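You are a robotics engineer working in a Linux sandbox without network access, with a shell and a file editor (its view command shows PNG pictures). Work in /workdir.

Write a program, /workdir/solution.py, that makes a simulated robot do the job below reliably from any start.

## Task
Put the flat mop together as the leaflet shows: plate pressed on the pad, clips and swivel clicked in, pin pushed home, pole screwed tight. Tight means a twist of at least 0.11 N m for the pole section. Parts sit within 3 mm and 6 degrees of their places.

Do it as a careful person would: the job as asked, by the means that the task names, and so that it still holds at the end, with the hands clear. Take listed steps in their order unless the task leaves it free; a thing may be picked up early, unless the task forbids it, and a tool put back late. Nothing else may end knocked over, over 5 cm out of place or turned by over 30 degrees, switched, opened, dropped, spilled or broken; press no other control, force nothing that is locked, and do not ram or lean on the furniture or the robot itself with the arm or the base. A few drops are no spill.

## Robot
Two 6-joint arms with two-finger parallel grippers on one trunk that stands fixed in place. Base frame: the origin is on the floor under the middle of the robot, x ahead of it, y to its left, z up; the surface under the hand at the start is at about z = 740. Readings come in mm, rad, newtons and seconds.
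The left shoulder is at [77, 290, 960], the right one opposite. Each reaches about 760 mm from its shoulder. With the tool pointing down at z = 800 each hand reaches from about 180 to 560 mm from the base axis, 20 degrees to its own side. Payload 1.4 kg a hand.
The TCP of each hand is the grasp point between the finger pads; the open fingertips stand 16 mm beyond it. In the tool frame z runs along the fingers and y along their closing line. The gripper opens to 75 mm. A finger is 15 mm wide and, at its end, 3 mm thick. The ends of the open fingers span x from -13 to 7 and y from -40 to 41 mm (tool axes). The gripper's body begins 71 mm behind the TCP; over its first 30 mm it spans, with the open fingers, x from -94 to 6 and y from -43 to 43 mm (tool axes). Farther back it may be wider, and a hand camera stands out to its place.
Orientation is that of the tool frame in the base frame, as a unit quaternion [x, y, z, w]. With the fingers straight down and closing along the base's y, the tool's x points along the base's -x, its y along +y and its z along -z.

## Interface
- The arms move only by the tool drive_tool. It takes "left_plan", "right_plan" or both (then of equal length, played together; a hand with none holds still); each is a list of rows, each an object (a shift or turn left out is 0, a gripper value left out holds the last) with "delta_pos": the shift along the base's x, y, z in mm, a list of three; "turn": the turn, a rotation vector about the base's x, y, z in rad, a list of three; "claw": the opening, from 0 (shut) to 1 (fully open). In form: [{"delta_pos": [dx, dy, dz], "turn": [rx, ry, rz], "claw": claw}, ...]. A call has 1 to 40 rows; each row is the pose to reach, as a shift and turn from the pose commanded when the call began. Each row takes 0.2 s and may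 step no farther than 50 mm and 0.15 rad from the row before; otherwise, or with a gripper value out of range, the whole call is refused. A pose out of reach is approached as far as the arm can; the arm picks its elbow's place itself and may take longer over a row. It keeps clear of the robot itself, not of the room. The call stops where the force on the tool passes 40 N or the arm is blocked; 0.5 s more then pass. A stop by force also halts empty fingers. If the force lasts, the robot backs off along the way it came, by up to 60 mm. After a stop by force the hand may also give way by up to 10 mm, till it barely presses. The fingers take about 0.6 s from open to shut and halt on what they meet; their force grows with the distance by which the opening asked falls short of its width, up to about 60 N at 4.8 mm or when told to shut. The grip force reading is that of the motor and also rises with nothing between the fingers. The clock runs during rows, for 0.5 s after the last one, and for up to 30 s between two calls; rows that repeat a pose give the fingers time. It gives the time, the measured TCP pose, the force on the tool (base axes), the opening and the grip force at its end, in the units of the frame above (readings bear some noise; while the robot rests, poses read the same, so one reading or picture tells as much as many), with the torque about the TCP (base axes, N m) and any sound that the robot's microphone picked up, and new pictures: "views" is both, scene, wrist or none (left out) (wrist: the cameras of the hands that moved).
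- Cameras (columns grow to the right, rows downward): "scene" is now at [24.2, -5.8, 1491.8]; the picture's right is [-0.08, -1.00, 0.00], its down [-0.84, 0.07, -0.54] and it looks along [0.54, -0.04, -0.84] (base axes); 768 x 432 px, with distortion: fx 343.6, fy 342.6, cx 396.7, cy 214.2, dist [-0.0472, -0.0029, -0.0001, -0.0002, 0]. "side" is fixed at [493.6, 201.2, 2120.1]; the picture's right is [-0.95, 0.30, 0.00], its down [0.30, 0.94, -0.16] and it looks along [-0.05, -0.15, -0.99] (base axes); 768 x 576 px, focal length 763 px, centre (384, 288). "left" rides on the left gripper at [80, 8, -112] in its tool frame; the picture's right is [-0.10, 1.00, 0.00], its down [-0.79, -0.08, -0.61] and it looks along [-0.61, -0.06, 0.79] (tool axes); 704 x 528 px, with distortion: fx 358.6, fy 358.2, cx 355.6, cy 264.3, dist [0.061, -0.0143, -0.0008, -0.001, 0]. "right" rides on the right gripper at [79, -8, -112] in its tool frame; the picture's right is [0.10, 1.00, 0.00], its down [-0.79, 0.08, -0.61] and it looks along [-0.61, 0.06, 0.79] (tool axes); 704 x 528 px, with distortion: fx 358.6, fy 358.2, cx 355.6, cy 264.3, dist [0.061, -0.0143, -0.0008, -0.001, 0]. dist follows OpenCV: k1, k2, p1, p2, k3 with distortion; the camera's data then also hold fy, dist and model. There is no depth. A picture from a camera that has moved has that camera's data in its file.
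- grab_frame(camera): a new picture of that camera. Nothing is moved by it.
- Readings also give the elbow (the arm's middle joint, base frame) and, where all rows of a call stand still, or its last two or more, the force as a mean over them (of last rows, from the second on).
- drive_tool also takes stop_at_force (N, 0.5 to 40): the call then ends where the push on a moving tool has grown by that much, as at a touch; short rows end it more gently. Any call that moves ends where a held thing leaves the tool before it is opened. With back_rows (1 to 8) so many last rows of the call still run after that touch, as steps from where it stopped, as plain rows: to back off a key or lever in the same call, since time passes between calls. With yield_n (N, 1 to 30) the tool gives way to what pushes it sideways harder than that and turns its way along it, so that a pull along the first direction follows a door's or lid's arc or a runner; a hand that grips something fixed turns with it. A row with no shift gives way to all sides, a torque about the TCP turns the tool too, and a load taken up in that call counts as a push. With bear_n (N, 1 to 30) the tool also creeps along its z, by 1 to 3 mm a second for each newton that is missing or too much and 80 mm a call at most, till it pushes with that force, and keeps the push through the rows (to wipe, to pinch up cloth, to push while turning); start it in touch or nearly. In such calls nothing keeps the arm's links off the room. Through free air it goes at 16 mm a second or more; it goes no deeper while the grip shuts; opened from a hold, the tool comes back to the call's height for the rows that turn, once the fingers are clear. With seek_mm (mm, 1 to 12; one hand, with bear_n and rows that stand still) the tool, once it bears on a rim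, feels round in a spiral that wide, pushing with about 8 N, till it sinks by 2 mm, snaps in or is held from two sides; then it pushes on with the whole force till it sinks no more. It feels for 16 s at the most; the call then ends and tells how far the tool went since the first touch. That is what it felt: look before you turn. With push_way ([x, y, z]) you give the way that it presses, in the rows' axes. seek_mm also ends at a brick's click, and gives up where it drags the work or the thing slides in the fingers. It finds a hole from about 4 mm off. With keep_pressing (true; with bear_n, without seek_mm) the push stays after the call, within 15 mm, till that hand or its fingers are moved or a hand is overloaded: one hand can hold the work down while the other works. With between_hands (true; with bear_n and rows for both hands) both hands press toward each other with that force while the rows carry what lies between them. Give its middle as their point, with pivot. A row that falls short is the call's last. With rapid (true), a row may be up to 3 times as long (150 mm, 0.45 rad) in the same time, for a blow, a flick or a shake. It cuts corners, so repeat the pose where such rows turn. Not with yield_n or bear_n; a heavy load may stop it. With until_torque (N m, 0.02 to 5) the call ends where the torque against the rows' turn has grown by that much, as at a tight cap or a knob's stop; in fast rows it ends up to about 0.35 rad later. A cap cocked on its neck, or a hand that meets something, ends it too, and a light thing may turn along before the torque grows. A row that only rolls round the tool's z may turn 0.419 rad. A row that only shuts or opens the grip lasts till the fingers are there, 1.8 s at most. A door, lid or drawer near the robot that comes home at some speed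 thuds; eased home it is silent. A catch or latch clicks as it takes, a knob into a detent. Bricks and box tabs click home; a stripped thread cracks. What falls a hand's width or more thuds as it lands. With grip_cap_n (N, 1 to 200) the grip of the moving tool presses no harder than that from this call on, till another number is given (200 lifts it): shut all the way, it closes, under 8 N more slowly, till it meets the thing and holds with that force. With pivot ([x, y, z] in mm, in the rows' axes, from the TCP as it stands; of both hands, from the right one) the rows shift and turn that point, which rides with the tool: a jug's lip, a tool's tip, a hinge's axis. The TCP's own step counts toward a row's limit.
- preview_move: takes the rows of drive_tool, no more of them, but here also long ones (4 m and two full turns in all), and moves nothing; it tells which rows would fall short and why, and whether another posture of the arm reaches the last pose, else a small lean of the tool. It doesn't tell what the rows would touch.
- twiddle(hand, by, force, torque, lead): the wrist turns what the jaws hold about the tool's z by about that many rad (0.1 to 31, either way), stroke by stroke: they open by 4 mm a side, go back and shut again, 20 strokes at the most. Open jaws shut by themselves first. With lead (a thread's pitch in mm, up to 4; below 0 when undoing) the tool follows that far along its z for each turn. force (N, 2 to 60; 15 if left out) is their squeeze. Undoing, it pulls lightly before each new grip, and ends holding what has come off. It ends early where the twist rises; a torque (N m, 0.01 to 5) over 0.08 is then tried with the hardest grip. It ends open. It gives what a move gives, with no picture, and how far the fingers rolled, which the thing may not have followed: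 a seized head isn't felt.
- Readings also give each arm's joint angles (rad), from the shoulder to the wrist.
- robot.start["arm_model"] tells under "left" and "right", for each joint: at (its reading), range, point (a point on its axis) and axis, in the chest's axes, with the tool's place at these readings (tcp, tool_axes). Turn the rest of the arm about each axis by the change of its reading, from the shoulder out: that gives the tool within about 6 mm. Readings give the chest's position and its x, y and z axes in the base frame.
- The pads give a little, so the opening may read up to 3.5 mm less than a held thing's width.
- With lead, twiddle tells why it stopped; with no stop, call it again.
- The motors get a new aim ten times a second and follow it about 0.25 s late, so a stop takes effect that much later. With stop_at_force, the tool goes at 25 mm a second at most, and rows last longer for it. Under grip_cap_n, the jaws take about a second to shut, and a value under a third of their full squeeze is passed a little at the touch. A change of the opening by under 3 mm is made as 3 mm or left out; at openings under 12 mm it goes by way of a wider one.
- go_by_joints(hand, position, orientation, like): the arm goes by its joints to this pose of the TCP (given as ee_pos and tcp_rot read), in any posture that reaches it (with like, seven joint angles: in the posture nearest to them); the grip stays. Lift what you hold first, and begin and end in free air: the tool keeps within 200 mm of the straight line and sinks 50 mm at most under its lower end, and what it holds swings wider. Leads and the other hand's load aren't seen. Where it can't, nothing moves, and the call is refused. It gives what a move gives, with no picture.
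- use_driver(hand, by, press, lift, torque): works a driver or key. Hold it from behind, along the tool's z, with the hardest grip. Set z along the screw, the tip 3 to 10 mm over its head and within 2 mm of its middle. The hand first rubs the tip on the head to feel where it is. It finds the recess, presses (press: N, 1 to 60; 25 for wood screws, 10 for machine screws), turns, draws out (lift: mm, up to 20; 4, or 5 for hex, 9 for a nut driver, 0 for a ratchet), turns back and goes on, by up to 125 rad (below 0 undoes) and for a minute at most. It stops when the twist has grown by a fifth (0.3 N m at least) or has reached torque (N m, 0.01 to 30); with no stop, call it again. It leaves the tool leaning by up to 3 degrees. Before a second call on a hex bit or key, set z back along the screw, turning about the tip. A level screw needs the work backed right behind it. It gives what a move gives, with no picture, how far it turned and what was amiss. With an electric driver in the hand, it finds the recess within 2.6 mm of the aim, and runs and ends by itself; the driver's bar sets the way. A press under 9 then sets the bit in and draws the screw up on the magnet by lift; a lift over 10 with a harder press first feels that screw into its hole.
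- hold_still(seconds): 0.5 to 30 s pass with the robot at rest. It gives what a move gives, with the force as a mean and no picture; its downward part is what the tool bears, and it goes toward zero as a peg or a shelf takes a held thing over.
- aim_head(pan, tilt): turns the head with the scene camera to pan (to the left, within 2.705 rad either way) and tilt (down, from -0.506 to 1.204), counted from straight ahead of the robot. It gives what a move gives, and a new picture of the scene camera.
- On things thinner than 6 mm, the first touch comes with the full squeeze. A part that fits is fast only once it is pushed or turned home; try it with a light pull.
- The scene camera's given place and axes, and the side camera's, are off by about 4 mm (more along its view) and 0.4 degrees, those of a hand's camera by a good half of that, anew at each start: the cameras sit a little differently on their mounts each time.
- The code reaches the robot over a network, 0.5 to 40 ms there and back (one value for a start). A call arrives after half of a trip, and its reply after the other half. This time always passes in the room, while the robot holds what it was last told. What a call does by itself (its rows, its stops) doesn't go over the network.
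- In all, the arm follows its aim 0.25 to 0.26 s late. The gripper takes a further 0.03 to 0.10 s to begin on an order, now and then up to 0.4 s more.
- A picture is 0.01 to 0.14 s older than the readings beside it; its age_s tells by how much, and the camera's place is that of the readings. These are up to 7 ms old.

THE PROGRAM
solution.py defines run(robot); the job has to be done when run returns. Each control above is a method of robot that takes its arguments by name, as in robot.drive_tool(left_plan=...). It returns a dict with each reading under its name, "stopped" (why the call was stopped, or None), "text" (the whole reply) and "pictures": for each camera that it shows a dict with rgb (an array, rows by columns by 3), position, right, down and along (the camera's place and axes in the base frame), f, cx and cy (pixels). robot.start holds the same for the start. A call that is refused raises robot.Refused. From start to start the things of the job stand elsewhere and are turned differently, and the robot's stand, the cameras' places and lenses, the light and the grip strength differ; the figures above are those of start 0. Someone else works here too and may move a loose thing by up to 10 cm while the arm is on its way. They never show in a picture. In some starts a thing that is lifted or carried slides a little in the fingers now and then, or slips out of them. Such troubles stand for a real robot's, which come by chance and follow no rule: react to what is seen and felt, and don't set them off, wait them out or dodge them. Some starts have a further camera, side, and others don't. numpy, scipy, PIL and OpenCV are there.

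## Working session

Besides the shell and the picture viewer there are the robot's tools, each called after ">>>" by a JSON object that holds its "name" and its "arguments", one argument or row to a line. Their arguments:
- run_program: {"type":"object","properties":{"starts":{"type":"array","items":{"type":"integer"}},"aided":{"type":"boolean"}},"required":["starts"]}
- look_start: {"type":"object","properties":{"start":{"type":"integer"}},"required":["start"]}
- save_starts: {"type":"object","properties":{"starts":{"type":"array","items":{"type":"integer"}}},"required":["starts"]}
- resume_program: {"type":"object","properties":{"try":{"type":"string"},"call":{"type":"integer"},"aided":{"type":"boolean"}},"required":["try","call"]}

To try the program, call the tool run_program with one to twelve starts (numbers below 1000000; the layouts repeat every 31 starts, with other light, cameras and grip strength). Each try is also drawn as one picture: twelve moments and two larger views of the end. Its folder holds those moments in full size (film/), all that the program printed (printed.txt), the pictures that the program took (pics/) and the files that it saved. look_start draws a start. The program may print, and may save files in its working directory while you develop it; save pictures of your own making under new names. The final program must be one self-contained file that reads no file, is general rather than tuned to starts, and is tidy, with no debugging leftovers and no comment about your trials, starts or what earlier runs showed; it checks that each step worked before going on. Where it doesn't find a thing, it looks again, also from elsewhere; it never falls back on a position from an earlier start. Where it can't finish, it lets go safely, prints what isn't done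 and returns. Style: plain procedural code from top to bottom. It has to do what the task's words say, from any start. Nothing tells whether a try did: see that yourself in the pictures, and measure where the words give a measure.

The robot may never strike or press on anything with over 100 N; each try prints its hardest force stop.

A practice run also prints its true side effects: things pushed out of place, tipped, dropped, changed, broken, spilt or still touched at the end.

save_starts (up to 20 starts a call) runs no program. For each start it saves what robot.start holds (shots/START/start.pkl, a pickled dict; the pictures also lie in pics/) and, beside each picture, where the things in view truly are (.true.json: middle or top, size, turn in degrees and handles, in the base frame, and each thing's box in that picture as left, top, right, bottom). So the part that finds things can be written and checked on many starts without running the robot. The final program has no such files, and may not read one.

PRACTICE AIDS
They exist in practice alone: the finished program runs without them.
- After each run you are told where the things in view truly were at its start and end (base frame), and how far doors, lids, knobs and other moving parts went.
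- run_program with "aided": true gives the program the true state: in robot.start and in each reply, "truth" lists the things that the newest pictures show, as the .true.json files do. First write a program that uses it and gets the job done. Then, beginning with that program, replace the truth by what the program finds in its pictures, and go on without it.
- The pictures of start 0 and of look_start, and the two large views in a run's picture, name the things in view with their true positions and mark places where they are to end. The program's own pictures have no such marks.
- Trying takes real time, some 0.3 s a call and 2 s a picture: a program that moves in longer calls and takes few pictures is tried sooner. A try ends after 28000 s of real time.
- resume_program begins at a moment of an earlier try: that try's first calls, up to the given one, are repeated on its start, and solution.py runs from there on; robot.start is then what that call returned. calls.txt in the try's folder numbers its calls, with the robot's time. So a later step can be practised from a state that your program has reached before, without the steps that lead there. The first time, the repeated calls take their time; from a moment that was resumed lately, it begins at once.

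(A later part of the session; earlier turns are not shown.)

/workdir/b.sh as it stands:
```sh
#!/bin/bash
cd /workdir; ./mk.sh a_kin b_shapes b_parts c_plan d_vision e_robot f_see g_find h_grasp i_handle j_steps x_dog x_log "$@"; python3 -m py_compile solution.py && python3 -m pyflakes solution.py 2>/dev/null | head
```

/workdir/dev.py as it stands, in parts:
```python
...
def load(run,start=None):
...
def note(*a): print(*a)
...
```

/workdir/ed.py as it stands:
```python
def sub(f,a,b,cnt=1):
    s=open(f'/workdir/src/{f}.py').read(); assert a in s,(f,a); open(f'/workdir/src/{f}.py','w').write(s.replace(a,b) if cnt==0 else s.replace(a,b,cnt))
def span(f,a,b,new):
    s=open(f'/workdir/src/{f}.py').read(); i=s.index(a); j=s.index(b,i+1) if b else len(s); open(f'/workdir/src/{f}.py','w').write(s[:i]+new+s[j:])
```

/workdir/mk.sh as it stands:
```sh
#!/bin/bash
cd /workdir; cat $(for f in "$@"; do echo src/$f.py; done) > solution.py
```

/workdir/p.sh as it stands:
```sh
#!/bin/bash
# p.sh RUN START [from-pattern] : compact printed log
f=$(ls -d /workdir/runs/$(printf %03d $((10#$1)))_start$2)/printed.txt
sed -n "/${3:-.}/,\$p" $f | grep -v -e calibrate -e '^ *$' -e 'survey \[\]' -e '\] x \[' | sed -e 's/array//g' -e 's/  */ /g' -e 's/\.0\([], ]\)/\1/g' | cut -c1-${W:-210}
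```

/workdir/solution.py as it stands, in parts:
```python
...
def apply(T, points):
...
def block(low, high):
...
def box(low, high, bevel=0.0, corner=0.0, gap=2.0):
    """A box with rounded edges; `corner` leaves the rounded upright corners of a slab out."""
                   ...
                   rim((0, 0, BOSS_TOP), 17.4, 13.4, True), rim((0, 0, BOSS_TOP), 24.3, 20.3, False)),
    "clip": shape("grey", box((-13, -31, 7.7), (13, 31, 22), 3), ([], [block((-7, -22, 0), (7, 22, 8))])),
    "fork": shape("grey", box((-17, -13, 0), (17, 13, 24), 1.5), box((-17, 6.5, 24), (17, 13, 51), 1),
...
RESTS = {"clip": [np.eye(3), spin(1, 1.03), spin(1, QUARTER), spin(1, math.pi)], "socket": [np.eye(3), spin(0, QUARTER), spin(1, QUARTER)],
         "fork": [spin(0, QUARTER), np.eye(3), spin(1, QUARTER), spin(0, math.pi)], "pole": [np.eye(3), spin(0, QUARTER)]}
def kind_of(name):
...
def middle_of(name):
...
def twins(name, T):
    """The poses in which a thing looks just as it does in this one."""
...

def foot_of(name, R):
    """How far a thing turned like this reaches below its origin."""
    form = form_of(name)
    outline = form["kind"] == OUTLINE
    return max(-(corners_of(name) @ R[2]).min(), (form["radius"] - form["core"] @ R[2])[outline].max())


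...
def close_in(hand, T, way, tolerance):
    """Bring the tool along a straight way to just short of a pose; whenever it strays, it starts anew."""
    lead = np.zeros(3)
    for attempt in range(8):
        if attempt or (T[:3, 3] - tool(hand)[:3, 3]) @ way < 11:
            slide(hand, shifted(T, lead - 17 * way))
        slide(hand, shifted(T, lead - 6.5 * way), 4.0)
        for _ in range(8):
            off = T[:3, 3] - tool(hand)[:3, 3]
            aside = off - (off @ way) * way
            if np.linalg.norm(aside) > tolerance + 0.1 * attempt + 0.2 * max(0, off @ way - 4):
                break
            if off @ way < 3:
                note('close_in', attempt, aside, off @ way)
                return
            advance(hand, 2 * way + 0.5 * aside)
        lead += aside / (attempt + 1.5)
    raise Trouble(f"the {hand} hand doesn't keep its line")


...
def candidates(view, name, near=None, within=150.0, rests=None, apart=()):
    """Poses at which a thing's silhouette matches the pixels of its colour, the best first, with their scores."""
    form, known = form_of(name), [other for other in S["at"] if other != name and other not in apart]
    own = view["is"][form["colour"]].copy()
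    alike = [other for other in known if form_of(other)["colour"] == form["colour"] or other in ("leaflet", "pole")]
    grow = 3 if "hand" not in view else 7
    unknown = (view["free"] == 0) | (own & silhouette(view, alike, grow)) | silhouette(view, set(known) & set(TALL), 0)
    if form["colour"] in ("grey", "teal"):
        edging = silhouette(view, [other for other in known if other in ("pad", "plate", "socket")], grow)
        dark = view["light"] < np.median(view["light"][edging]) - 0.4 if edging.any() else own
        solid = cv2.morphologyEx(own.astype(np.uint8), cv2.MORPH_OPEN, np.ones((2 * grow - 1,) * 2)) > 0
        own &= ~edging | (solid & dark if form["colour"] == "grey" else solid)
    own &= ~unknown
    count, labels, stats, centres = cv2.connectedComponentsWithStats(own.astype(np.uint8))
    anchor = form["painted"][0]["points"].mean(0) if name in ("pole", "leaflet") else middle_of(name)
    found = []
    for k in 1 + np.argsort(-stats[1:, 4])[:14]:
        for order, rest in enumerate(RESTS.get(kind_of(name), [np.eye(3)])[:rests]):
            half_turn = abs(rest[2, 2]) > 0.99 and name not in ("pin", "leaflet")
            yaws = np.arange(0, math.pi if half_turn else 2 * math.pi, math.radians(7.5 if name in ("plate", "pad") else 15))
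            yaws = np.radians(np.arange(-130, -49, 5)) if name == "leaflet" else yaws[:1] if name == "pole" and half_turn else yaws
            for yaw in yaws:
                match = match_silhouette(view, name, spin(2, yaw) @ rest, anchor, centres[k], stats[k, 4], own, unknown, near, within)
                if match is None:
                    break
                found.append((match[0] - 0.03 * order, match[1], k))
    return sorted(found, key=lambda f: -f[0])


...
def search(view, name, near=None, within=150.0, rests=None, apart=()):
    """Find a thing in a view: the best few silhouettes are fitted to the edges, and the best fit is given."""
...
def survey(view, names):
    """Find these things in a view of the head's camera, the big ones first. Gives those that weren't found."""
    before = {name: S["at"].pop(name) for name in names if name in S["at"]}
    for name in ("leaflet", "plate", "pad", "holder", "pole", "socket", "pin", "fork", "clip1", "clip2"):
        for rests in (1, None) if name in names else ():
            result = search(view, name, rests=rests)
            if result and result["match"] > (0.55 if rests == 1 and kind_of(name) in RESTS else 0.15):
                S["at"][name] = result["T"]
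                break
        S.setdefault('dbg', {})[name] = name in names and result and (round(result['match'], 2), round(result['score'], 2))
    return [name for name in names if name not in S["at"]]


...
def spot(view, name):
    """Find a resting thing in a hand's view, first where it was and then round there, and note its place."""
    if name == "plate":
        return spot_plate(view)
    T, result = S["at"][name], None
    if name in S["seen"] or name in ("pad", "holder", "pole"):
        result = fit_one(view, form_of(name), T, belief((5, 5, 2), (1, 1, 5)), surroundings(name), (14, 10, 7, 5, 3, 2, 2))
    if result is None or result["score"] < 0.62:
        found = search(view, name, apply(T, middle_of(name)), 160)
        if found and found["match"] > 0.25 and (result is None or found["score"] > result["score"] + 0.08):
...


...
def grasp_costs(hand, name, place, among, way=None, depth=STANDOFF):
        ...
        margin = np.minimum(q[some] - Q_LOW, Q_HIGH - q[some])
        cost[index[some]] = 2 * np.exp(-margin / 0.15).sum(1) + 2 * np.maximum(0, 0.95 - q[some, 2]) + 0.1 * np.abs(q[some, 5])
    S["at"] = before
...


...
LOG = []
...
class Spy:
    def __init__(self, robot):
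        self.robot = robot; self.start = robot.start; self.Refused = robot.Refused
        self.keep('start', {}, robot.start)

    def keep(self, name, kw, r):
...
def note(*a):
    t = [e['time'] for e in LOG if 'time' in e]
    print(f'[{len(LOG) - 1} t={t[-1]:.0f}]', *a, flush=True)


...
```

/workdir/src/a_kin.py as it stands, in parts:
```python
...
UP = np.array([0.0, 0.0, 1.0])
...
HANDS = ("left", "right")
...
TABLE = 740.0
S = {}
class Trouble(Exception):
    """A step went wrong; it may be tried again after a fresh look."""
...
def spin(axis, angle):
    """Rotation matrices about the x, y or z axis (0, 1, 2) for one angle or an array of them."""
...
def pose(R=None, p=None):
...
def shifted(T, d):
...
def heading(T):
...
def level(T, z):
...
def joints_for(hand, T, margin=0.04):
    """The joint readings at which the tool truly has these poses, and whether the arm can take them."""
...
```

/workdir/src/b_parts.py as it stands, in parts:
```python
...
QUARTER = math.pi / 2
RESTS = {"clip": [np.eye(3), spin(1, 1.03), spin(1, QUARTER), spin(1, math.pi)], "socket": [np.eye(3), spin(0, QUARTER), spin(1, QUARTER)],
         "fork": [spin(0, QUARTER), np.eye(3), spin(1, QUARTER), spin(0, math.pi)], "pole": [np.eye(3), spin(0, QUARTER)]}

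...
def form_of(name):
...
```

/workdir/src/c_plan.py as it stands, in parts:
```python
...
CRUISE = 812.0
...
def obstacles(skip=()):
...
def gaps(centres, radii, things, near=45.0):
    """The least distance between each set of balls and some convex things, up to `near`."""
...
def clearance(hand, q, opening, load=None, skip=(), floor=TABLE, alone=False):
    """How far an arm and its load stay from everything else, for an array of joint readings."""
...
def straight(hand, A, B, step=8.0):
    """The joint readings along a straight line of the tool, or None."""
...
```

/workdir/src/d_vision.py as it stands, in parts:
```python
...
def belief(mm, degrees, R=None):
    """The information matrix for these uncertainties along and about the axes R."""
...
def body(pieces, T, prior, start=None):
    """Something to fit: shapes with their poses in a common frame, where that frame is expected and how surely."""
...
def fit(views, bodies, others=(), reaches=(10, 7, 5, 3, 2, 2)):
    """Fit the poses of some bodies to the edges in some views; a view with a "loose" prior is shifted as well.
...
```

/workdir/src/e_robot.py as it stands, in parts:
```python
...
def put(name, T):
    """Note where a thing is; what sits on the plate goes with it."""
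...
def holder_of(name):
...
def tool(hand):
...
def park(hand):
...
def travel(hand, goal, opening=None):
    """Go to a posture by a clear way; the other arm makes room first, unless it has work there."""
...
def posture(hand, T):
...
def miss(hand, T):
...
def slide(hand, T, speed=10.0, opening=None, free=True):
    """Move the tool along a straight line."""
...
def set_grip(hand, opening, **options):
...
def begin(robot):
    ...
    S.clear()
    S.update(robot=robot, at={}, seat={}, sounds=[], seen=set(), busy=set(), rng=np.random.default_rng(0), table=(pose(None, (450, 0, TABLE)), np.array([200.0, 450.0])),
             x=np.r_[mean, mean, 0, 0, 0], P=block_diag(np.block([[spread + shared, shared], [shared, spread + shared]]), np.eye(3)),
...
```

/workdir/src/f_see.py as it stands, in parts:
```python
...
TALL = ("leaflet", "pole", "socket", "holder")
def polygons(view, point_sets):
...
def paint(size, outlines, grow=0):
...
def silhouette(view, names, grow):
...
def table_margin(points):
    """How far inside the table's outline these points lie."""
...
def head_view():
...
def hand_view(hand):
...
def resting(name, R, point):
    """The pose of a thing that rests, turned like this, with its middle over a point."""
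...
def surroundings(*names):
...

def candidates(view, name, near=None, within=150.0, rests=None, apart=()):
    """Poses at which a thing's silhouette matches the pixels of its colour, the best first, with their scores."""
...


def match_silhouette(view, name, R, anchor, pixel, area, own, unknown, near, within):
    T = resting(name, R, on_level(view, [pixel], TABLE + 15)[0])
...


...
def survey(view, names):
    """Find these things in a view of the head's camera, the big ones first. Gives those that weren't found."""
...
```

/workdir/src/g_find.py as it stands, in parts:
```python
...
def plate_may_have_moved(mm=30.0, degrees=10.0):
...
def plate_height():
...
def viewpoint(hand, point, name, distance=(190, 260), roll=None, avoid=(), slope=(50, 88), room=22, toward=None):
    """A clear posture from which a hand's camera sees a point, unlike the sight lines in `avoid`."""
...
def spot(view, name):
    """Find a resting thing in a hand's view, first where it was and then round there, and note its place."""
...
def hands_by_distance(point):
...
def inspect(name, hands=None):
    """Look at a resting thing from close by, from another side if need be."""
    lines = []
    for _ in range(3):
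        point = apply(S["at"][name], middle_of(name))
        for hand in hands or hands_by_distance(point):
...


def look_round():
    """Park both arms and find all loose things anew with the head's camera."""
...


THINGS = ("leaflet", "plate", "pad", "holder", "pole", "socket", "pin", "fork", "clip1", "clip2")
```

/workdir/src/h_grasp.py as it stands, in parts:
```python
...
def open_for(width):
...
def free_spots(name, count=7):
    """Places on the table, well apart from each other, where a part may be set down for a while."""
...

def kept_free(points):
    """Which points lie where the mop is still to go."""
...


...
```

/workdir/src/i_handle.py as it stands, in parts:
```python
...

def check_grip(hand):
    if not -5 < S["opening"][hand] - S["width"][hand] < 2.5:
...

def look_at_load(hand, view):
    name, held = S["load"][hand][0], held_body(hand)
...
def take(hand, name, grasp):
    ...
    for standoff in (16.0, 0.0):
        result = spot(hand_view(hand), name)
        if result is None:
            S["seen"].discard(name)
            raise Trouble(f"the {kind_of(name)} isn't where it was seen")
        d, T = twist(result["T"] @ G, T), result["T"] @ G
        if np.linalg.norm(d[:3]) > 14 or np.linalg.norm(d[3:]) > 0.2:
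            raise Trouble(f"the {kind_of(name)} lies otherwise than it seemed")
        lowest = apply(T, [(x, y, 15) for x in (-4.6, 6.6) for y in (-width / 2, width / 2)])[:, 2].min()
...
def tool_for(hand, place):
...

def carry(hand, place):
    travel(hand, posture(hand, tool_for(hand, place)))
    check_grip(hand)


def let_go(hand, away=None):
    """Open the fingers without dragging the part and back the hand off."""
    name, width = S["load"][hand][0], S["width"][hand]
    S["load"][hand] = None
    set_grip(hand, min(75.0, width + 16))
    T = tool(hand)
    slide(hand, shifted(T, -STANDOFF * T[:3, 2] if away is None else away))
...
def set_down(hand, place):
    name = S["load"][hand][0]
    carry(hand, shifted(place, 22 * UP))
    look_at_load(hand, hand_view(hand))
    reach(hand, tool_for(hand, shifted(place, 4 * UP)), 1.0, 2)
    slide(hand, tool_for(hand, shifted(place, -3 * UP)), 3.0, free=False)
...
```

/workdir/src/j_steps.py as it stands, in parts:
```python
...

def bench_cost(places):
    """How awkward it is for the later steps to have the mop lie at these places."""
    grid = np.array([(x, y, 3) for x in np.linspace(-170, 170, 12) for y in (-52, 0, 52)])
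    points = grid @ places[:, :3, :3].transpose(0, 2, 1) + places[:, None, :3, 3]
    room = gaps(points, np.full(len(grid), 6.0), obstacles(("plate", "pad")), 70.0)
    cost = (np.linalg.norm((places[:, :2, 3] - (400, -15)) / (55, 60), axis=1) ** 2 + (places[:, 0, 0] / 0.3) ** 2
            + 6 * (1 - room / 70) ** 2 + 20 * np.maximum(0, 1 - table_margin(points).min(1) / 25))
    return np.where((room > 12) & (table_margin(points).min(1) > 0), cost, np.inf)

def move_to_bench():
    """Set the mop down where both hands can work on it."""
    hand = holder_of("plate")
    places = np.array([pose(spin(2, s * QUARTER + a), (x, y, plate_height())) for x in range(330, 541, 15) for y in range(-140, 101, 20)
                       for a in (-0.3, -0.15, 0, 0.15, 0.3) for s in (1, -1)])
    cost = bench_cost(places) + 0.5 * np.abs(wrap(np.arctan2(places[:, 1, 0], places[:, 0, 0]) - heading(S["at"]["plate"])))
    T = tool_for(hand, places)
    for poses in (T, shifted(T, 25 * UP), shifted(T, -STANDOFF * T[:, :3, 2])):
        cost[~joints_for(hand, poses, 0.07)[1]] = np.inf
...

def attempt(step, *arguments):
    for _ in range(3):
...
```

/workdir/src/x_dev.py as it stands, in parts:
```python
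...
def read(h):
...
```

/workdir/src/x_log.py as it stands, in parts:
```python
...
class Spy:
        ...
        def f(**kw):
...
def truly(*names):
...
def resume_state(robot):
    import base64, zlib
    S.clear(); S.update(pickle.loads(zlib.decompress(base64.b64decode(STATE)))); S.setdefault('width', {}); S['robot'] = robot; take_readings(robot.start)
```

View /workdir/v/a.png

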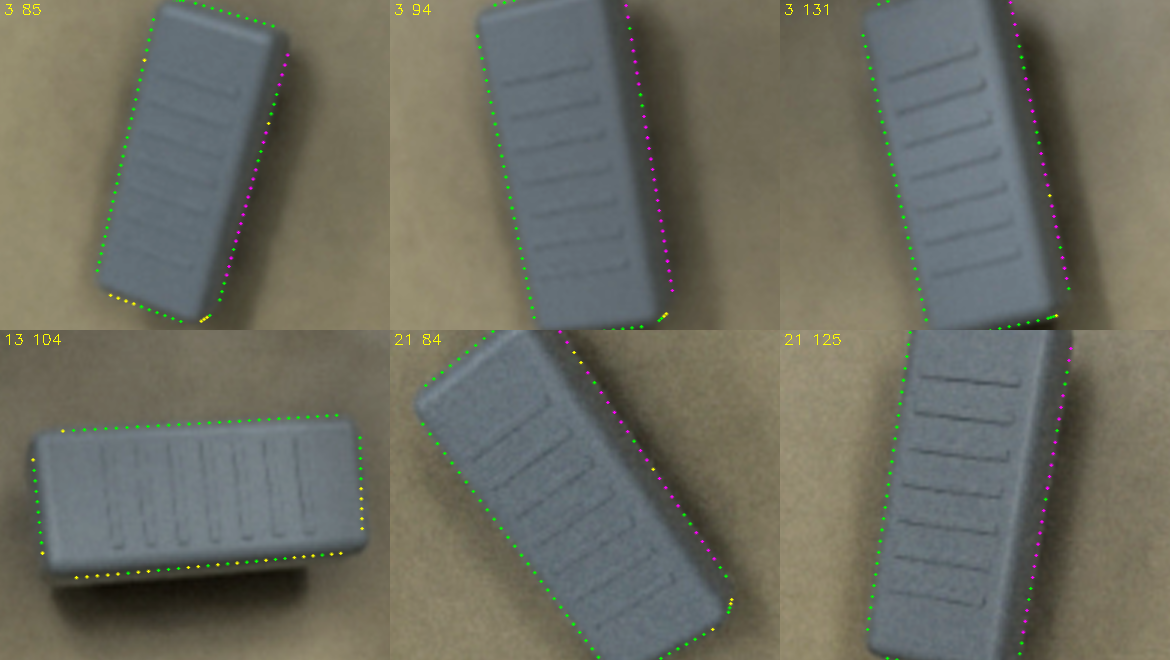

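```bash
cd /workdir; cat > ed1.py <<'EOF'
from ed import *
sub('b_parts','''box((-13, -31, 7.7), (13, 31, 22), 3), ([], [block((-7, -22, 0), (7, 22, 8))])),''','''box((-13, -31, 7.7), (13, 31, 22), 3), box((-7, -22, 0), (7, 22, 9), 0.5)),''')
sub('b_parts','''def foot_of(name, R):''','''def rests_of(name):
    return RESTS.get(kind_of(name), [np.eye(3)])


def rest_like(name, T):
    """The way of resting that is nearest to this pose; the pose's own turn if the thing leans on something."""
    match, R = max((((twins(name, T)[:, 2, :3] @ R[2]).max(), R) for R in rests_of(name)), key=lambda m: m[0])
    return R if match > 0.98 else T[:3, :3]


def foot_of(name, R):''')
sub('f_see','''enumerate(RESTS.get(kind_of(name), [np.eye(3)])[:rests]):''','''enumerate(rests or rests_of(name)):''')
sub('f_see','''        for rests in (1, None) if name in names else ():
            result = search(view, name, rests=rests)
            if result and result["match"] > (0.55 if rests == 1 and kind_of(name) in RESTS else 0.15):''','''        for rests in ([rest_like(name, before[name]) if name in before else rests_of(name)[0]], None) if name in names else ():
            result = search(view, name, rests=rests)
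            if result and result["match"] > (0.55 if rests and kind_of(name) in RESTS else 0.15):''')
sub('g_find','''found = search(view, name, apply(T, middle_of(name)), 160)''','''found = search(view, name, apply(T, middle_of(name)), 160, [rest_like(name, T)])''')
sub('h_grasp','''2 * np.maximum(0, 0.95 - q[some, 2])''','''12 * np.maximum(0, 1.2 - q[some, 2]) ** 2''')
sub('e_robot','''tolerance + 0.1 * attempt + 0.2''','''tolerance + 0.04 * attempt ** 2 + 0.2''')
EOF
python3 ed1.py; ./b.sh e5; cat > res.py <<'EOF'
import sys,pickle,glob,base64,zlib,subprocess
run,start,call,main=sys.argv[1:5]
L=pickle.load(open(glob.glob(f'/workdir/runs/{int(run):03d}_start{start}')[0]+'/log.pkl','rb'))
off=L[0].get('offset',0)
st=L[int(call)-off+1]['S']
subprocess.run(['./b.sh',main])
s=open('solution.py').read()
open('solution.py','w').write(s+f'\nSTATE = {base64.b64encode(zlib.compress(pickle.dumps(st)))!r}\nOFFSET = {call}\n')
EOF
python3 - <<'EOF'
from ed import *
sub('x_log',"        self.keep('start', {}, robot.start)","        self.keep('start', {}, robot.start); LOG[0]['offset'] = globals().get('OFFSET', 0)")
sub('x_log',"f'[{len(LOG) - 1} t=","f'[{len(LOG) - 1 + LOG[0][\"offset\"]} t=")
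EOF
./b.sh e5
```

```text
(no output)
```

>>> {"name": "run_program", "arguments": {
  "starts": [3,22,7,16],
  "aided": true
}}

```text
start 3: the program ran to its end; ended at 176 s after 113 calls; force stops 0; side effects: none; picture: runs/016_start3/film.png
truly, at the start (base frame, mm): mop pad middle [422.0, -52.0, 744.0], turned -99.0 degrees; mop plate middle [242.0, -43.0, 752.0], turned -97.0 degrees; pole socket middle [438.0, -520.0, 782.0], turned -65.0 degrees; hinge pin middle [524.0, -323.0, 748.0], turned -38.0 degrees; end clip middle [265.0, 194.0, 751.0], turned 87.0 degrees; end clip middle [335.0, 376.0, 751.0], turned -89.0 degrees; swivel fork middle [455.0, 202.0, 753.0], turned 126.0 degrees; pole section middle [341.0, -396.0, 885.0], turned -124.0 degrees; mop parts holder middle [363.0, -363.0, 758.0], turned -124.0 degrees; mop leaflet middle [656.0, -17.0, 873.0], turned -89.0 degrees
truly, at the end (base frame, mm): mop pad middle [384.0, -41.0, 744.0], turned -99.0 degrees; mop plate middle [385.0, -41.0, 761.0], turned -99.0 degrees; pole socket middle [438.0, -520.0, 782.0], turned -65.0 degrees; hinge pin middle [524.0, -323.0, 748.0], turned -38.0 degrees; end clip middle [405.0, 93.0, 764.0], turned 81.0 degrees; end clip middle [317.0, 371.0, 752.0], turned -89.0 degrees; swivel fork middle [455.0, 202.0, 753.0], turned 126.0 degrees; pole section middle [341.0, -396.0, 885.0], turned -124.0 degrees
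                                                                                                                                                                                                                                                                                                                                                                                                                                                                                                                                                                                                                                                                                                                                                                                                                                                                                                                                                                                                                                                                                                                                                                                                                                                                                                                                                                                                                                                                                                                                                                                                                                                                                                                                                                                                                                                                                                                                                                                                                                                                                                                                                                                                                                                                                                                                                                                                                                                                                                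                                                        
real time 142 cpu 10 calls 114 pictures 38

start 22: the program ran to its end; ended at 63 s after 33 calls; force stops 0; side effects: fm plate is still touched; picture: runs/016_start22/film.png
truly, at the start (base frame, mm): mop pad middle [586.0, -11.0, 744.0], turned -91.0 degrees; mop plate middle [412.0, -39.0, 752.0], turned -83.0 degrees; pole socket middle [422.0, -359.0, 782.0], turned -117.0 degrees; hinge pin middle [379.0, -284.0, 748.0], turned 172.0 degrees; end clip middle [388.0, 227.0, 751.0], turned -32.0 degrees; end clip middle [481.0, 342.0, 751.0], turned -177.0 degrees; swivel fork middle [517.0, 254.0, 753.0], turned 36.0 degrees; pole section middle [661.0, -393.0, 885.0], turned -111.0 degrees
truly, at the end (base frame, mm): mop pad middle [586.0, -11.0, 744.0], turned -91.0 degrees; mop plate middle [587.0, -12.0, 791.0], turned -91.0 degrees; pole socket middle [422.0, -359.0, 782.0], turned -117.0 degrees; hinge pin middle [379.0, -284.0, 748.0], turned 172.0 degrees; end clip middle [388.0, 227.0, 751.0], turned -32.0 degrees; end clip middle [481.0, 342.0, 751.0], turned -177.0 degrees; swivel fork middle [517.0, 254.0, 753.0], turned 36.0 degrees; pole section middle [661.0, -393.0, 885.0], turned -111.0 degrees; mop leaflet middle [804.0, 81.0, 873.0], turned -76.0 degrees; mop parts holder middle [675.0, -355.0, 758.0], turned -111.0 degrees
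                                                                                                                                                                                                                                                                                                                                                                                                                                                                                                                                                                                                                                                                                                                                                                                                                                                                                                                                                                                                                                                                                                                                                                                                                                                                                                                                                                                                                                                                                                                                                                                                                                                                                                                                                                                                                                                                                                                                                                                                                                                                                                                                                                                                                                                                                                                                                                                                                                                                                                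                                                           
real time 46 cpu 4 calls 34 pictures 18

start 7: the program ran to its end; ended at 65 s after 31 calls; force stops 0; side effects: none; picture: runs/016_start7/film.png
truly, at the start (base frame, mm): mop pad middle [523.0, 58.0, 744.0], turned -83.0 degrees; mop plate middle [334.0, 76.0, 752.0], turned -90.0 degrees; pole socket middle [617.0, -258.0, 782.0], turned 143.0 degrees; hinge pin middle [350.0, -240.0, 748.0], turned 124.0 degrees; end clip middle [348.0, 302.0, 751.0], turned -155.0 degrees; end clip middle [484.0, 413.0, 751.0], turned 116.0 degrees; swivel fork middle [462.0, 308.0, 753.0], turned -179.0 degrees; pole section middle [499.0, -265.0, 885.0], turned -68.0 degrees; mop parts holder middle [484.0, -228.0, 758.0], turned -68.0 degrees
truly, at the end (base frame, mm): mop pad middle [523.0, 58.0, 744.0], turned -83.0 degrees; mop plate middle [336.0, 77.0, 752.0], turned -90.0 degrees; pole socket middle [617.0, -258.0, 782.0], turned 143.0 degrees; hinge pin middle [350.0, -240.0, 748.0], turned 124.0 degrees; end clip middle [348.0, 302.0, 751.0], turned -155.0 degrees; end clip middle [484.0, 413.0, 751.0], turned 116.0 degrees; swivel fork middle [462.0, 308.0, 753.0], turned -179.0 degrees; pole section middle [499.0, -265.0, 885.0], turned -68.0 degrees; mop parts holder middle [484.0, -228.0, 758.0], turned -68.0 degrees; mop leaflet middle [787.0, 110.0, 873.0], turned -84.0 degrees
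                                                                                                                                                                                                                                                                                                                                                                                                                                                                                                                                                                                                                                                                                                                                                                                                                                                                                                                                                                                                                                                                                                                                                                                                                                                                                                                                                                                                                                                                                                                                                                                                                                                                                                                                                                                                                                                                                                                                                                                                                                                                                                                                                                                                                                                                                                                                                                                                                                                                                                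                                                           
real time 43 cpu 4 calls 32 pictures 16

start 16: the program ran to its end; ended at 63 s after 30 calls; force stops 0; side effects: none; picture: runs/016_start16/film.png
truly, at the start (base frame, mm): mop pad middle [516.0, 50.0, 744.0], turned 91.0 degrees; mop plate middle [373.0, 33.0, 752.0], turned -85.0 degrees; pole socket middle [602.0, -177.0, 782.0], turned 37.0 degrees; hinge pin middle [519.0, -392.0, 748.0], turned -94.0 degrees; end clip middle [568.0, 335.0, 751.0], turned -132.0 degrees; end clip middle [470.0, 317.0, 751.0], turned 2.0 degrees; swivel fork middle [462.0, 447.0, 753.0], turned -76.0 degrees; pole section middle [494.0, -304.0, 885.0], turned -75.0 degrees; mop parts holder middle [483.0, -265.0, 758.0], turned -75.0 degrees
truly, at the end (base frame, mm): mop pad middle [516.0, 50.0, 744.0], turned 91.0 degrees; mop plate middle [371.0, 27.0, 752.0], turned -82.0 degrees; pole socket middle [602.0, -177.0, 782.0], turned 37.0 degrees; hinge pin middle [519.0, -392.0, 748.0], turned -94.0 degrees; end clip middle [568.0, 335.0, 751.0], turned -132.0 degrees; end clip middle [470.0, 317.0, 751.0], turned 2.0 degrees; swivel fork middle [462.0, 447.0, 753.0], turned -76.0 degrees; pole section middle [494.0, -304.0, 885.0], turned -75.0 degrees; mop parts holder middle [483.0, -265.0, 758.0], turned -75.0 degrees; mop leaflet middle [800.0, 176.0, 873.0], turned -78.0 degrees
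                                                                                                                                                                                                                                                                                                                                                                                                                                                                                                                                                                                                                                                                                                                                                                                                                                                                                                                                                                                                                                                                                                                                                                                                                                                                                                                                                                                                                                                                                                                                                                                                                                                                                                                                                                                                                                                                                                                                                                                                                                                                                                                                                                                                                                                                                                                                                                                                                                                                                                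                                                           
real time 43 cpu 4 calls 31 pictures 16
```

```bash
cd /workdir; for s in 22 7 16; do ./p.sh 16 $s; done; ./p.sh 16 3 "STEP push_in ('clip2"
```

```text
[17 t=41] STEP lay_plate ()
[19 t=44] spot pad (0.99, 192, 9, ([-1.28, 2.69, -1.08, 0.3 , 0.54, 0.77]))
[19 t=44] plan plate right final 48.6 tilts [40. 40.] [593.59 -2.3 749. ]
[26 t=52] at grasp [ 0.61 -0.52 0.08 -0.04 -0.06 -0.05]
[27 t=53] gripped plate 48.5 48.6
[29 t=54] load plate 0.71 180 [-0.11 0.35 -0.25 -0.06 0.01 -0.03]
[33 t=63] hover True 0.23 0.11 19 [ 0.22 0.36 35.05 -0.14 1.11 -0.46] [1.29 3.77 1.37] <pad [586, -11, 744] -91 0> <plate [587, -12, 791] -91 4>
[33 t=63] TROUBLE the pad isn't where it was seen
[33 t=63] TROUBLE the pad isn't where it was seen
real time 46 cpu 4 calls 34 pictures 18
[17 t=43] STEP lay_plate ()
[20 t=54] spot pad (0.99, 206, 9, ([ 0.64, -0.3 , -0.72, -0.13, 0.24, 0.77]))
[20 t=54] plan plate left final 40.6 tilts [25. 25.] [524.32 63.05 749. ]
[27 t=61] at grasp [-0.28 -0.23 -0.35 -0.08 0.08 0.08]
[28 t=62] gripped plate 40.3 40.6
[30 t=64] load plate 0.85 197 [-0.15 -0.16 -0.07 -0.16 0.01 0.06]
[31 t=65] REPLY drive_tool stopped in row 5 (left hand): the held thing left the tool; the commanded pose is now the measured one {'stopped in row 5 (left hand)': 'the held thing left the tool; the commanded po
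[31 t=65] TROUBLE stopped in row 5 (left hand): the held thing left the tool; the commanded pose is now the measured one
[31 t=65] TROUBLE stopped in row 5 (left hand): the held thing left the tool; the commanded pose is now the measured one
real time 43 cpu 4 calls 32 pictures 16
[17 t=42] STEP lay_plate ()
[20 t=53] spot pad (0.97, 200, 9, ([ 1.94, -1.78, 0.82, -0.03, 0.18, -0.68]))
[20 t=53] plan plate left final 40.6 tilts [10. 10.] [518.07 47.08 749. ]
[26 t=59] at grasp [ 0.22 -0.01 1.1 -0.16 0.12 -0.09]
[27 t=60] gripped plate 40.2 40.6
[29 t=61] load plate 0.86 133 [ 0.46 -0.18 0.42 0.09 0.06 -0.09]
[30 t=63] REPLY drive_tool stopped in row 6 (left hand): the held thing left the tool; the commanded pose is now the measured one {'heard': 'thud', 'stopped in row 6 (left hand)': 'the held thing left the tool;
[30 t=63] TROUBLE stopped in row 6 (left hand): the held thing left the tool; the commanded pose is now the measured one
[30 t=63] TROUBLE stopped in row 6 (left hand): the held thing left the tool; the commanded pose is now the measured one
real time 43 cpu 4 calls 31 pictures 16
[97 t=144] STEP push_in ('clip2',)
[103 t=163] spot clip2 (0.92, 77, 0.86, ([ 1.36, 2.41, -1.92, 0.15, 0.17, -0.56]))
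[103 t=163] plan clip2 left relay 26 tilts [10.17 10. ] [250. 100. 740.]
[105 t=168] spot clip2 (0.9, 69, 9, ([-0.12, 0.45, -0.19, -0.03, 0.26, -0.27]))
[107 t=169] spot clip2 (0.85, 68, 9, ([ 0.12, 0.63, 0.75, -0.06, -0.05, 0. ]))
[109 t=171] at grasp [-0.38 -0.33 -0.23 0.16 0.17 -0.24]
[110 t=173] gripped clip2 25.1 26
[112 t=174] load clip2 0.8 34 [ 0.31 -0.08 0.39 -0.25 -0.3 0.08]
[113 t=176] REPLY drive_tool stopped in row 7 (left hand): the held thing left the tool; the commanded pose is now the measured one {'stopped in row 7 (left hand)': 'the held thing left the tool; the commanded 
[113 t=176] TROUBLE stopped in row 7 (left hand): the held thing left the tool; the commanded pose is now the measured one
[113 t=176] TROUBLE stopped in row 7 (left hand): the held thing left the tool; the commanded pose is now the measured one
real time 142 cpu 10 calls 114 pictures 38
```

```bash
cd /workdir; cat > t16.py <<'EOF'
exec(open('dev.py').read())
for run,st,i,h in ((16,7,31,'left'),(16,16,30,'left'),(16,3,113,'left'),(15,13,140,'right'),(15,3,143,'right')):
    L=load(run,st)
    print(run,st)
    for j in range(i-4,i+1):
        e=L[j]
        if 'time' in e and h+'_ee_pos' in e: print('  ',j,e['call'],e['time'],e[h+'_ee_pos'],e[h+'_opening'],e[h+'_finger_force'],e[h+'_contact_force'],len(e['kw'].get(h+'_plan',[])))
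    print([np.round(r['delta_pos']) for r in L[i]['kw'][h+'_plan'][:9]])
EOF
python3 t16.py; ls runs/016_start16 runs/016_start16/film; cat runs/016_start16/*.json 2>/dev/null | head -30
```

```text
16 7
   27 drive_tool 61.0 [328.0, 78.6, 771.5] 62.9 0.1 [-0.2, 0.3, 0.1] 2
   28 drive_tool 62.4 [329.3, 77.8, 771.6] 40.3 51.7 [-0.9, 2.1, 0.0] 3
   29 drive_tool 63.7 [329.8, 78.6, 790.9] 40.3 52.1 [-0.9, 1.4, -1.9] 4
   31 drive_tool 65.3 [356.4, 69.1, 869.7] 0.0 36.3 [-1.4, 0.2, 0.2] 15
[array([ 1., -0.,  9.]), array([ 0.,  0., 30.]), array([-1.,  1., 56.]), array([12., -1., 65.]), array([37., -7., 68.]), array([ 62., -12.,  71.]), array([ 88., -18.,  73.]), array([114., -20.,  73.]), array([139., -20.,  72.])]
16 16
   26 drive_tool 58.8 [371.1, 36.9, 767.5] 63.0 0.2 [-0.6, 0.7, 1.5] 3
   27 drive_tool 60.1 [371.3, 36.9, 767.6] 40.2 51.1 [-1.3, 0.2, 2.6] 3
   28 drive_tool 61.4 [370.1, 37.8, 786.1] 40.2 50.5 [0.1, 0.1, -3.4] 4
   30 drive_tool 63.1 [370.4, 32.2, 874.6] 0.0 35.5 [0.9, -1.1, -0.1] 36
[array([ 2., -4.,  5.]), array([ 2., -3., 27.]), array([ 1., -2., 55.]), array([-1., -3., 70.]), array([-3., -3., 74.]), array([-4., -3., 82.]), array([-4., -4., 89.]), array([-5., -6., 97.]), array([ -5.,  -7., 105.])]
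16 3
   109 drive_tool 171.4 [333.6, 376.7, 765.0] 48.1 0.0 [0.3, 0.2, 1.5] 2
   110 drive_tool 172.8 [332.2, 376.7, 764.0] 25.1 49.9 [-0.2, 0.5, 0.8] 3
   111 drive_tool 174.1 [330.7, 376.6, 783.7] 25.1 49.7 [0.2, 0.2, -1.4] 4
   113 drive_tool 175.9 [337.8, 314.0, 852.6] 0.0 34.3 [2.8, 0.3, -0.3] 22
[array([-1., -0., 10.]), array([-2., -1., 32.]), array([-2., -1., 60.]), array([  1., -16.,  68.]), array([  2., -37.,  66.]), array([  4., -58.,  66.]), array([  4., -79.,  66.]), array([   3., -101.,   66.]), array([  -1., -122.,   66.])]
15 13
   136 drive_tool 210.1 [337.4, 216.2, 796.9] 25.1 50.8 [0.6, 0.8, 0.1] 4
   138 drive_tool 215.2 [371.7, -184.4, 811.9] 25.1 51.2 [0.7, -0.4, 1.5] 22
   140 drive_tool 216.4 [370.1, -185.1, 801.5] 0.0 39.7 [0.4, -0.9, 1.4] 1
[array([-1.,  1., -9.])]
15 3
   139 drive_tool 220.0 [261.3, 198.4, 764.6] 75.1 0.0 [-0.5, -1.1, 0.3] 2
   140 drive_tool 221.3 [261.1, 198.6, 764.7] 62.1 50.0 [-0.4, -0.3, 0.3] 3
   141 drive_tool 222.7 [260.9, 196.5, 781.7] 62.1 49.9 [0.6, 0.8, -0.5] 4
   143 drive_tool 225.2 [278.6, 195.2, 913.6] 0.0 37.9 [-1.6, -0.9, -0.4] 33
[array([-1., -1.,  8.]), array([-1., -2., 30.]), array([-1., -3., 57.]), array([ 2., -4., 73.]), array([ 6., -4., 85.]), array([ 9., -4., 98.]), array([ 13.,  -4., 111.]), array([ 17.,  -5., 125.]), array([ 21.,  -6., 139.])]
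runs/016_start16:
calls.txt
film
film.png
log.pkl
pics
printed.txt
solution.py

runs/016_start16/film:
00_0s.png
01_7s.png
02_8s.png
03_8s.png
04_16s.png
05_22s.png
06_35s.png
07_42s.png
08_48s.png
09_55s.png
10_61s.png
11_63s.png
```

View /workdir/runs/016_start22/film.png

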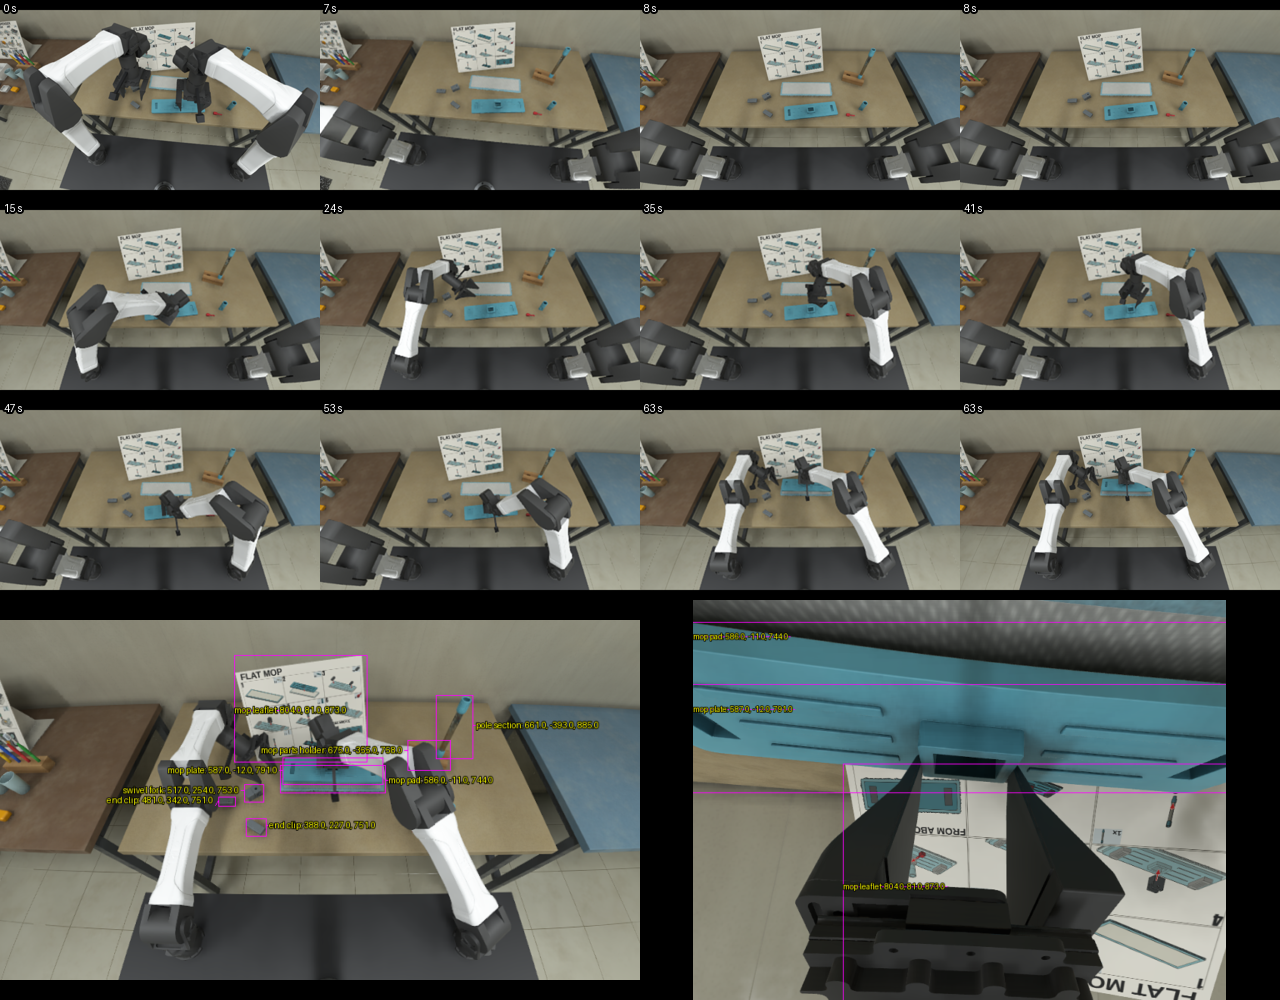

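```bash
cd /workdir; cat > ed2.py <<'EOF'
from ed import *
# masks factored out
span('f_see','def candidates(','def match_silhouette(','''def own_pixels(view, name, apart=()):
    """The pixels that have a thing's colour and aren't explained by other things, and those that can't tell."""
    form, known = form_of(name), [other for other in S["at"] if other != name and other not in apart]
    own = view["is"][form["colour"]].copy()
    alike = [other for other in known if form_of(other)["colour"] == form["colour"] or other in ("leaflet", "pole")]
    grow = 3 if "hand" not in view else 7
    unknown = (view["free"] == 0) | (own & silhouette(view, alike, grow)) | silhouette(view, set(known) & set(TALL), 0)
    if form["colour"] in ("grey", "teal"):
        edging = silhouette(view, [other for other in known if other in ("pad", "plate", "socket")], grow)
        dark = view["light"] < np.median(view["light"][edging]) - 0.4 if edging.any() else own
        solid = cv2.morphologyEx(own.astype(np.uint8), cv2.MORPH_OPEN, np.ones((2 * grow - 1,) * 2)) > 0
        own &= ~edging | (solid & dark if form["colour"] == "grey" else solid)
    return own & ~unknown, unknown


def overlap(view, name, T, own, unknown):
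    """How well a thing's silhouette and the pixels of its colour round it cover each other (0 to 1)."""
    outlines = polygons(view, [apply(T, s["points"]) for s in form_of(name)["painted"]])
    inside, around = (paint(own.shape, outlines, grow) & ~unknown for grow in (0, 15))
    return (inside & own).sum() / max(1, (inside | (around & own)).sum())


def candidates(view, name, near=None, within=150.0, rests=None, apart=()):
    """Poses at which a thing's silhouette matches the pixels of its colour, the best first, with their scores."""
    form, (own, unknown) = form_of(name), own_pixels(view, name, apart)
    count, labels, stats, centres = cv2.connectedComponentsWithStats(own.astype(np.uint8))
    anchor = form["painted"][0]["points"].mean(0) if name in ("pole", "leaflet") else middle_of(name)
    found = []
    for k in 1 + np.argsort(-stats[1:, 4])[:14]:
        for order, rest in enumerate(rests or rests_of(name)):
            half_turn = abs(rest[2, 2]) > 0.99 and name not in ("pin", "leaflet")
            yaws = np.arange(0, math.pi if half_turn else 2 * math.pi, math.radians(7.5 if name in ("plate", "pad", "pole") else 15))
            yaws = np.radians(np.arange(-130, -49, 5)) if name == "leaflet" else yaws[:1] if name == "pole" and half_turn else yaws
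            for yaw in yaws:
                match = match_silhouette(view, name, spin(2, yaw) @ rest, anchor, centres[k], stats[k, 4], own, unknown, near, within)
                if match is None:
                    break
                found.append((match[0] - 0.03 * order, match[1], k))
    return sorted(found, key=lambda f: -f[0])


''')
span('g_find','def look_round(','THINGS =','''def examine(name):
    """Tell from three sides how a thing lies that has fallen or been knocked."""
    point, views, lines = apply(S["at"][name], middle_of(name)), [], []
    for slope in ((55, 80), (32, 52), (32, 52)):
        for hand in hands_by_distance(point):
            q, line = viewpoint(hand, point, name, (280, 340) if name == "pole" else (180, 240), avoid=lines, slope=slope)
            if q is not None:
                travel(hand, q, 75.0)
                lines.append(line)
                views.append(hand_view(hand))
                break
    masks, best = [own_pixels(view, name) for view in views], None
    starts = [T for rest in rests_of(name) for view in views[:2] for _, T, _ in candidates(view, name, point, 70, [rest])[:2]]
    for T in starts:
        for lean in (1.5, 14):
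            loose = [dict(view, loose=belief(1.5, 0.2)) for view in views]
            result = fit(loose, [body([(form_of(name), np.eye(4))], T, belief((10, 10, 2 + lean / 2), (lean, lean, 12)))],
                         surroundings(name), (20, 14, 10, 7, 5, 3, 2, 2))[0]
            cover = np.mean([overlap(view, name, result["T"], *mask) for view, mask in zip(loose, masks)])
            result["merit"] = result["score"] + 1.5 * cover - 0.06 * (lean > 2)
            best = result if best is None or result["merit"] > best["merit"] else best
    note('examine', name, len(views), best and (round(best['score'], 2), round(best['merit'], 2), best['T'][2, :3], apply(best['T'], middle_of(name))), truly(kind_of(name)))
    if best is None or best["score"] < 0.3:
        raise Trouble(f"can't tell how the {kind_of(name)} lies")
    put(name, best["T"])
    S["upset"].discard(name)
    S["seen"].add(name)


def hunt(name, near):
    """Search the table with the hands' cameras for a thing that the head's camera doesn't find."""
    places = sorted(((x, y, TABLE) for x in (230, 420, 600) for y in range(-520, 521, 208)), key=lambda p: np.linalg.norm(p - near))
    for point in np.array([(*near[:2], TABLE)] + places, float):
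        hand = hands_by_distance(point)[0]
        q, _ = viewpoint(hand, point, name, (280, 340), slope=(45, 88))
        if q is not None:
            travel(hand, q, 75.0)
            found = search(hand_view(hand), name)
            if found and found["match"] > 0.4 and found["score"] > 0.35:
                put(name, found["T"])
                return
    raise Trouble(f"the {kind_of(name)} can't be found")


def look_round():
    """Park both arms and find all loose things anew with the head's camera."""
    for hand in HANDS:
        park(hand)
    if S["seat"]:
        plate_may_have_moved(3, 1)
        inspect("plate")
        for hand in HANDS:
            park(hand)
    before, view = dict(S["at"]), head_view()
    names = [name for name in THINGS if name not in S["seat"] and (name != "plate" or not S["seat"])]
    missing = survey(view, names)
    note('look round', missing, S['dbg'])
    for name in missing:
        if name in before and (name not in S["upset"] or name not in PARTS):
            S["at"][name] = before[name]
    if "plate" in names:
        plate_may_have_moved(10, 2)
    S["seen"].clear()
    for name in PARTS:
        if name not in S["at"]:
            hunt(name, before[name][:3, 3] if name in before else np.array([400.0, 0.0, TABLE]))
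        if name in names and name in RESTS_BY_NAME and (name not in before or rest_like(name, before[name]) is not rest_like(name, S["at"][name])):
            S["upset"].add(name)


''')
span('g_find','THINGS =',None,'''PARTS = ("plate", "pad", "pole", "socket", "pin", "fork", "clip1", "clip2")
THINGS = ("leaflet", "plate", "pad", "holder", "pole", "socket", "pin", "fork", "clip1", "clip2")
''')
sub('g_find','name in names and name in RESTS_BY_NAME and','name in names and kind_of(name) in RESTS and')
sub('g_find','''    lines = []
    for _ in range(3):
        point = apply(S["at"][name], middle_of(name))''','''    if name in S["upset"] and name not in ("plate", "pad"):
        return examine(name)
    lines = []
    for _ in range(3):
        point = apply(S["at"][name], middle_of(name))''')
sub('g_find','''    raise Trouble(f"the {kind_of(name)} isn't where it was seen")


def examine''','''    S["upset"].add(name)
    raise Trouble(f"the {kind_of(name)} isn't where it was seen")


def examine''')
sub('b_parts','''"pole": [np.eye(3), spin(0, QUARTER)]}''','''"pole": [np.eye(3), spin(0, QUARTER)],
         "pin": [np.eye(3), spin(0, -0.17), spin(0, QUARTER)]}''')
sub('e_robot','seen=set(), busy=set()','seen=set(), upset=set(), busy=set()')
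span('i_handle','def check_grip(','def look_at_load(','''def holds(hand):
    return -5 < S["opening"][hand] - S["width"][hand] < 2.5


def check_grip(hand):
    if not holds(hand):
        raise Trouble(f"the {hand} hand doesn't hold the {kind_of(S['load'][hand][0])}")


''')
span('i_handle','def carry(','def let_go(','''def carry(hand, place):
    """Bring the held part to a place in the air, and see whether it still sits in the fingers as it did."""
    for _ in range(2):
        travel(hand, posture(hand, tool_for(hand, place)))
        check_grip(hand)
        look_at_load(hand, hand_view(hand))
        if miss(hand, tool_for(hand, place)) < 10:
            break


''')
sub('i_handle','''    carry(hand, shifted(place, 22 * UP))
    look_at_load(hand, hand_view(hand))
''','''    carry(hand, shifted(place, 22 * UP))
''')
sub('i_handle','''    spot(hand_view(hand), name)


def fetch''','''    if not spot(hand_view(hand), name):
        S["upset"].add(name)
        S["seen"].discard(name)


def fetch''')
open('/workdir/src/i_handle.py','a').write('''

def put_away(hand):
    """Lay down what a hand holds, turned as it is, at a free place."""
    name, T = S["load"][hand][0], S["at"][S["load"][hand][0]]
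    R = T[:3, :3] if name != "plate" else spin(2, heading(T))
    places = [pose(R, (*T[:2, 3], plate_height()))] if name == "plate" else []
    if name == "plate":
        places = np.array([pose(spin(2, a) @ R, (x, y, plate_height())) for x in range(240, 600, 20) for y in range(-300, 301, 30) for a in (-0.3, 0, 0.3)])
        cost = mop_room_cost(places, ("plate",)) + np.linalg.norm(places[:, :3, 3] - T[:3, 3], axis=1) / 100
        places = places[np.argsort(cost)[:np.isfinite(cost).sum()]]
    else:
        places = [resting(name, spin(2, a) @ R, point) for point, _ in free_spots(name) for a in (0, 0.6, -0.6, 1.2, -1.2)]
    for place in places:
        q, ok = joints_for(hand, np.array([tool_for(hand, shifted(place, z * UP)) for z in (2, 30)]), 0.05)
        if ok.all() and clearance(hand, q, open_for(S["width"][hand]), skip=(name,), alone=True).min() > 0:
            travel(hand, q[1])
            slide(hand, tool_for(hand, place), 4.0, free=False)
            break
    let_go(hand)


def back_off(hand):
    """Get a hand out of the work after a trouble; what it has lost or can't use is left to be found anew."""
    if S["load"][hand]:
        name = S["load"][hand][0]
        S["upset"].add(name)
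        try:
            if holds(hand):
                slide(hand, shifted(tool(hand), 20 * UP), free=False)
                put_away(hand)
        except Trouble as trouble:
            note('TROUBLE in put_away', trouble)
        if S["load"][hand]:
            S["load"][hand] = None
            if S["opening"][hand] > 3:
                set_grip(hand, min(75.0, S["opening"][hand] + 14))
        put(name, level(S["at"][name], plate_height()) if name == "plate" else resting(name, rests_of(name)[0], apply(S["at"][name], middle_of(name))))
        if name == "plate":
            plate_may_have_moved()
    T = tool(hand)
    for way in (-T[:3, 2], UP):
        if T[2, 3] < CRUISE + 60 and straight(hand, T, shifted(T, 40 * way)) is not None:
            slide(hand, shifted(T, 40 * way), free=False)
            break
''')
sub('i_handle','''    places = [pose(R, (*T[:2, 3], plate_height()))] if name == "plate" else []
''','')
span('j_steps','def bench_cost(','def move_to_bench(','''def bench_cost(places):
    """How awkward it is for the later steps to have the mop lie at these places."""
    return (np.linalg.norm((places[:, :2, 3] - (400, -15)) / (55, 60), axis=1) ** 2 + (places[:, 0, 0] / 0.3) ** 2
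            + mop_room_cost(places, ("plate", "pad")))


''')
sub('h_grasp','''def kept_free(''','''def mop_room_cost(places, skip):
    """How tight it would be for the plate at these places (inf where there is no room)."""
    grid = np.array([(x, y, 3) for x in np.linspace(-170, 170, 12) for y in (-52, 0, 52)])
    points = grid @ places[:, :3, :3].transpose(0, 2, 1) + places[:, None, :3, 3]
    room, margin = gaps(points, np.full(len(grid), 6.0), obstacles(skip), 70.0), table_margin(points).min(1)
    return np.where((room > 12) & (margin > 0), 6 * (1 - room / 70) ** 2 + 20 * np.maximum(0, 1 - margin / 25), np.inf)


def kept_free(''')
span('j_steps','def attempt(',None,'''def recover():
    S["busy"].clear()
    for hand in sorted(HANDS, key=lambda hand: S["load"][hand] is not None):
        back_off(hand)
    look_round()
    inspect("plate")


def attempt(step, *arguments):
    for number in range(6):
        try:
            if number:
                recover()
            note('STEP', step.__name__, arguments[:1])
            return step(*arguments)
        except Trouble as trouble:
            note('TROUBLE', trouble)
    raise Trouble("gave up")
''')
sub('j_steps','''    hand = holder_of("plate")
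    places =''','''    hand = holder_of("plate")
    if hand is None:
        if bench_cost(S["at"]["plate"][None])[0] < 5:
            return
        hand, _ = fetch("plate", lambda: twins("plate", pose(spin(2, QUARTER), (420, -15, plate_height()))))
    places =''')
sub('e5','        move_to_bench()','        attempt(move_to_bench)')
sub('x_log',"S.setdefault('width', {});","S.setdefault('upset', set());")
EOF
python3 ed2.py; ./b.sh e5
```

```text
(no output)
```

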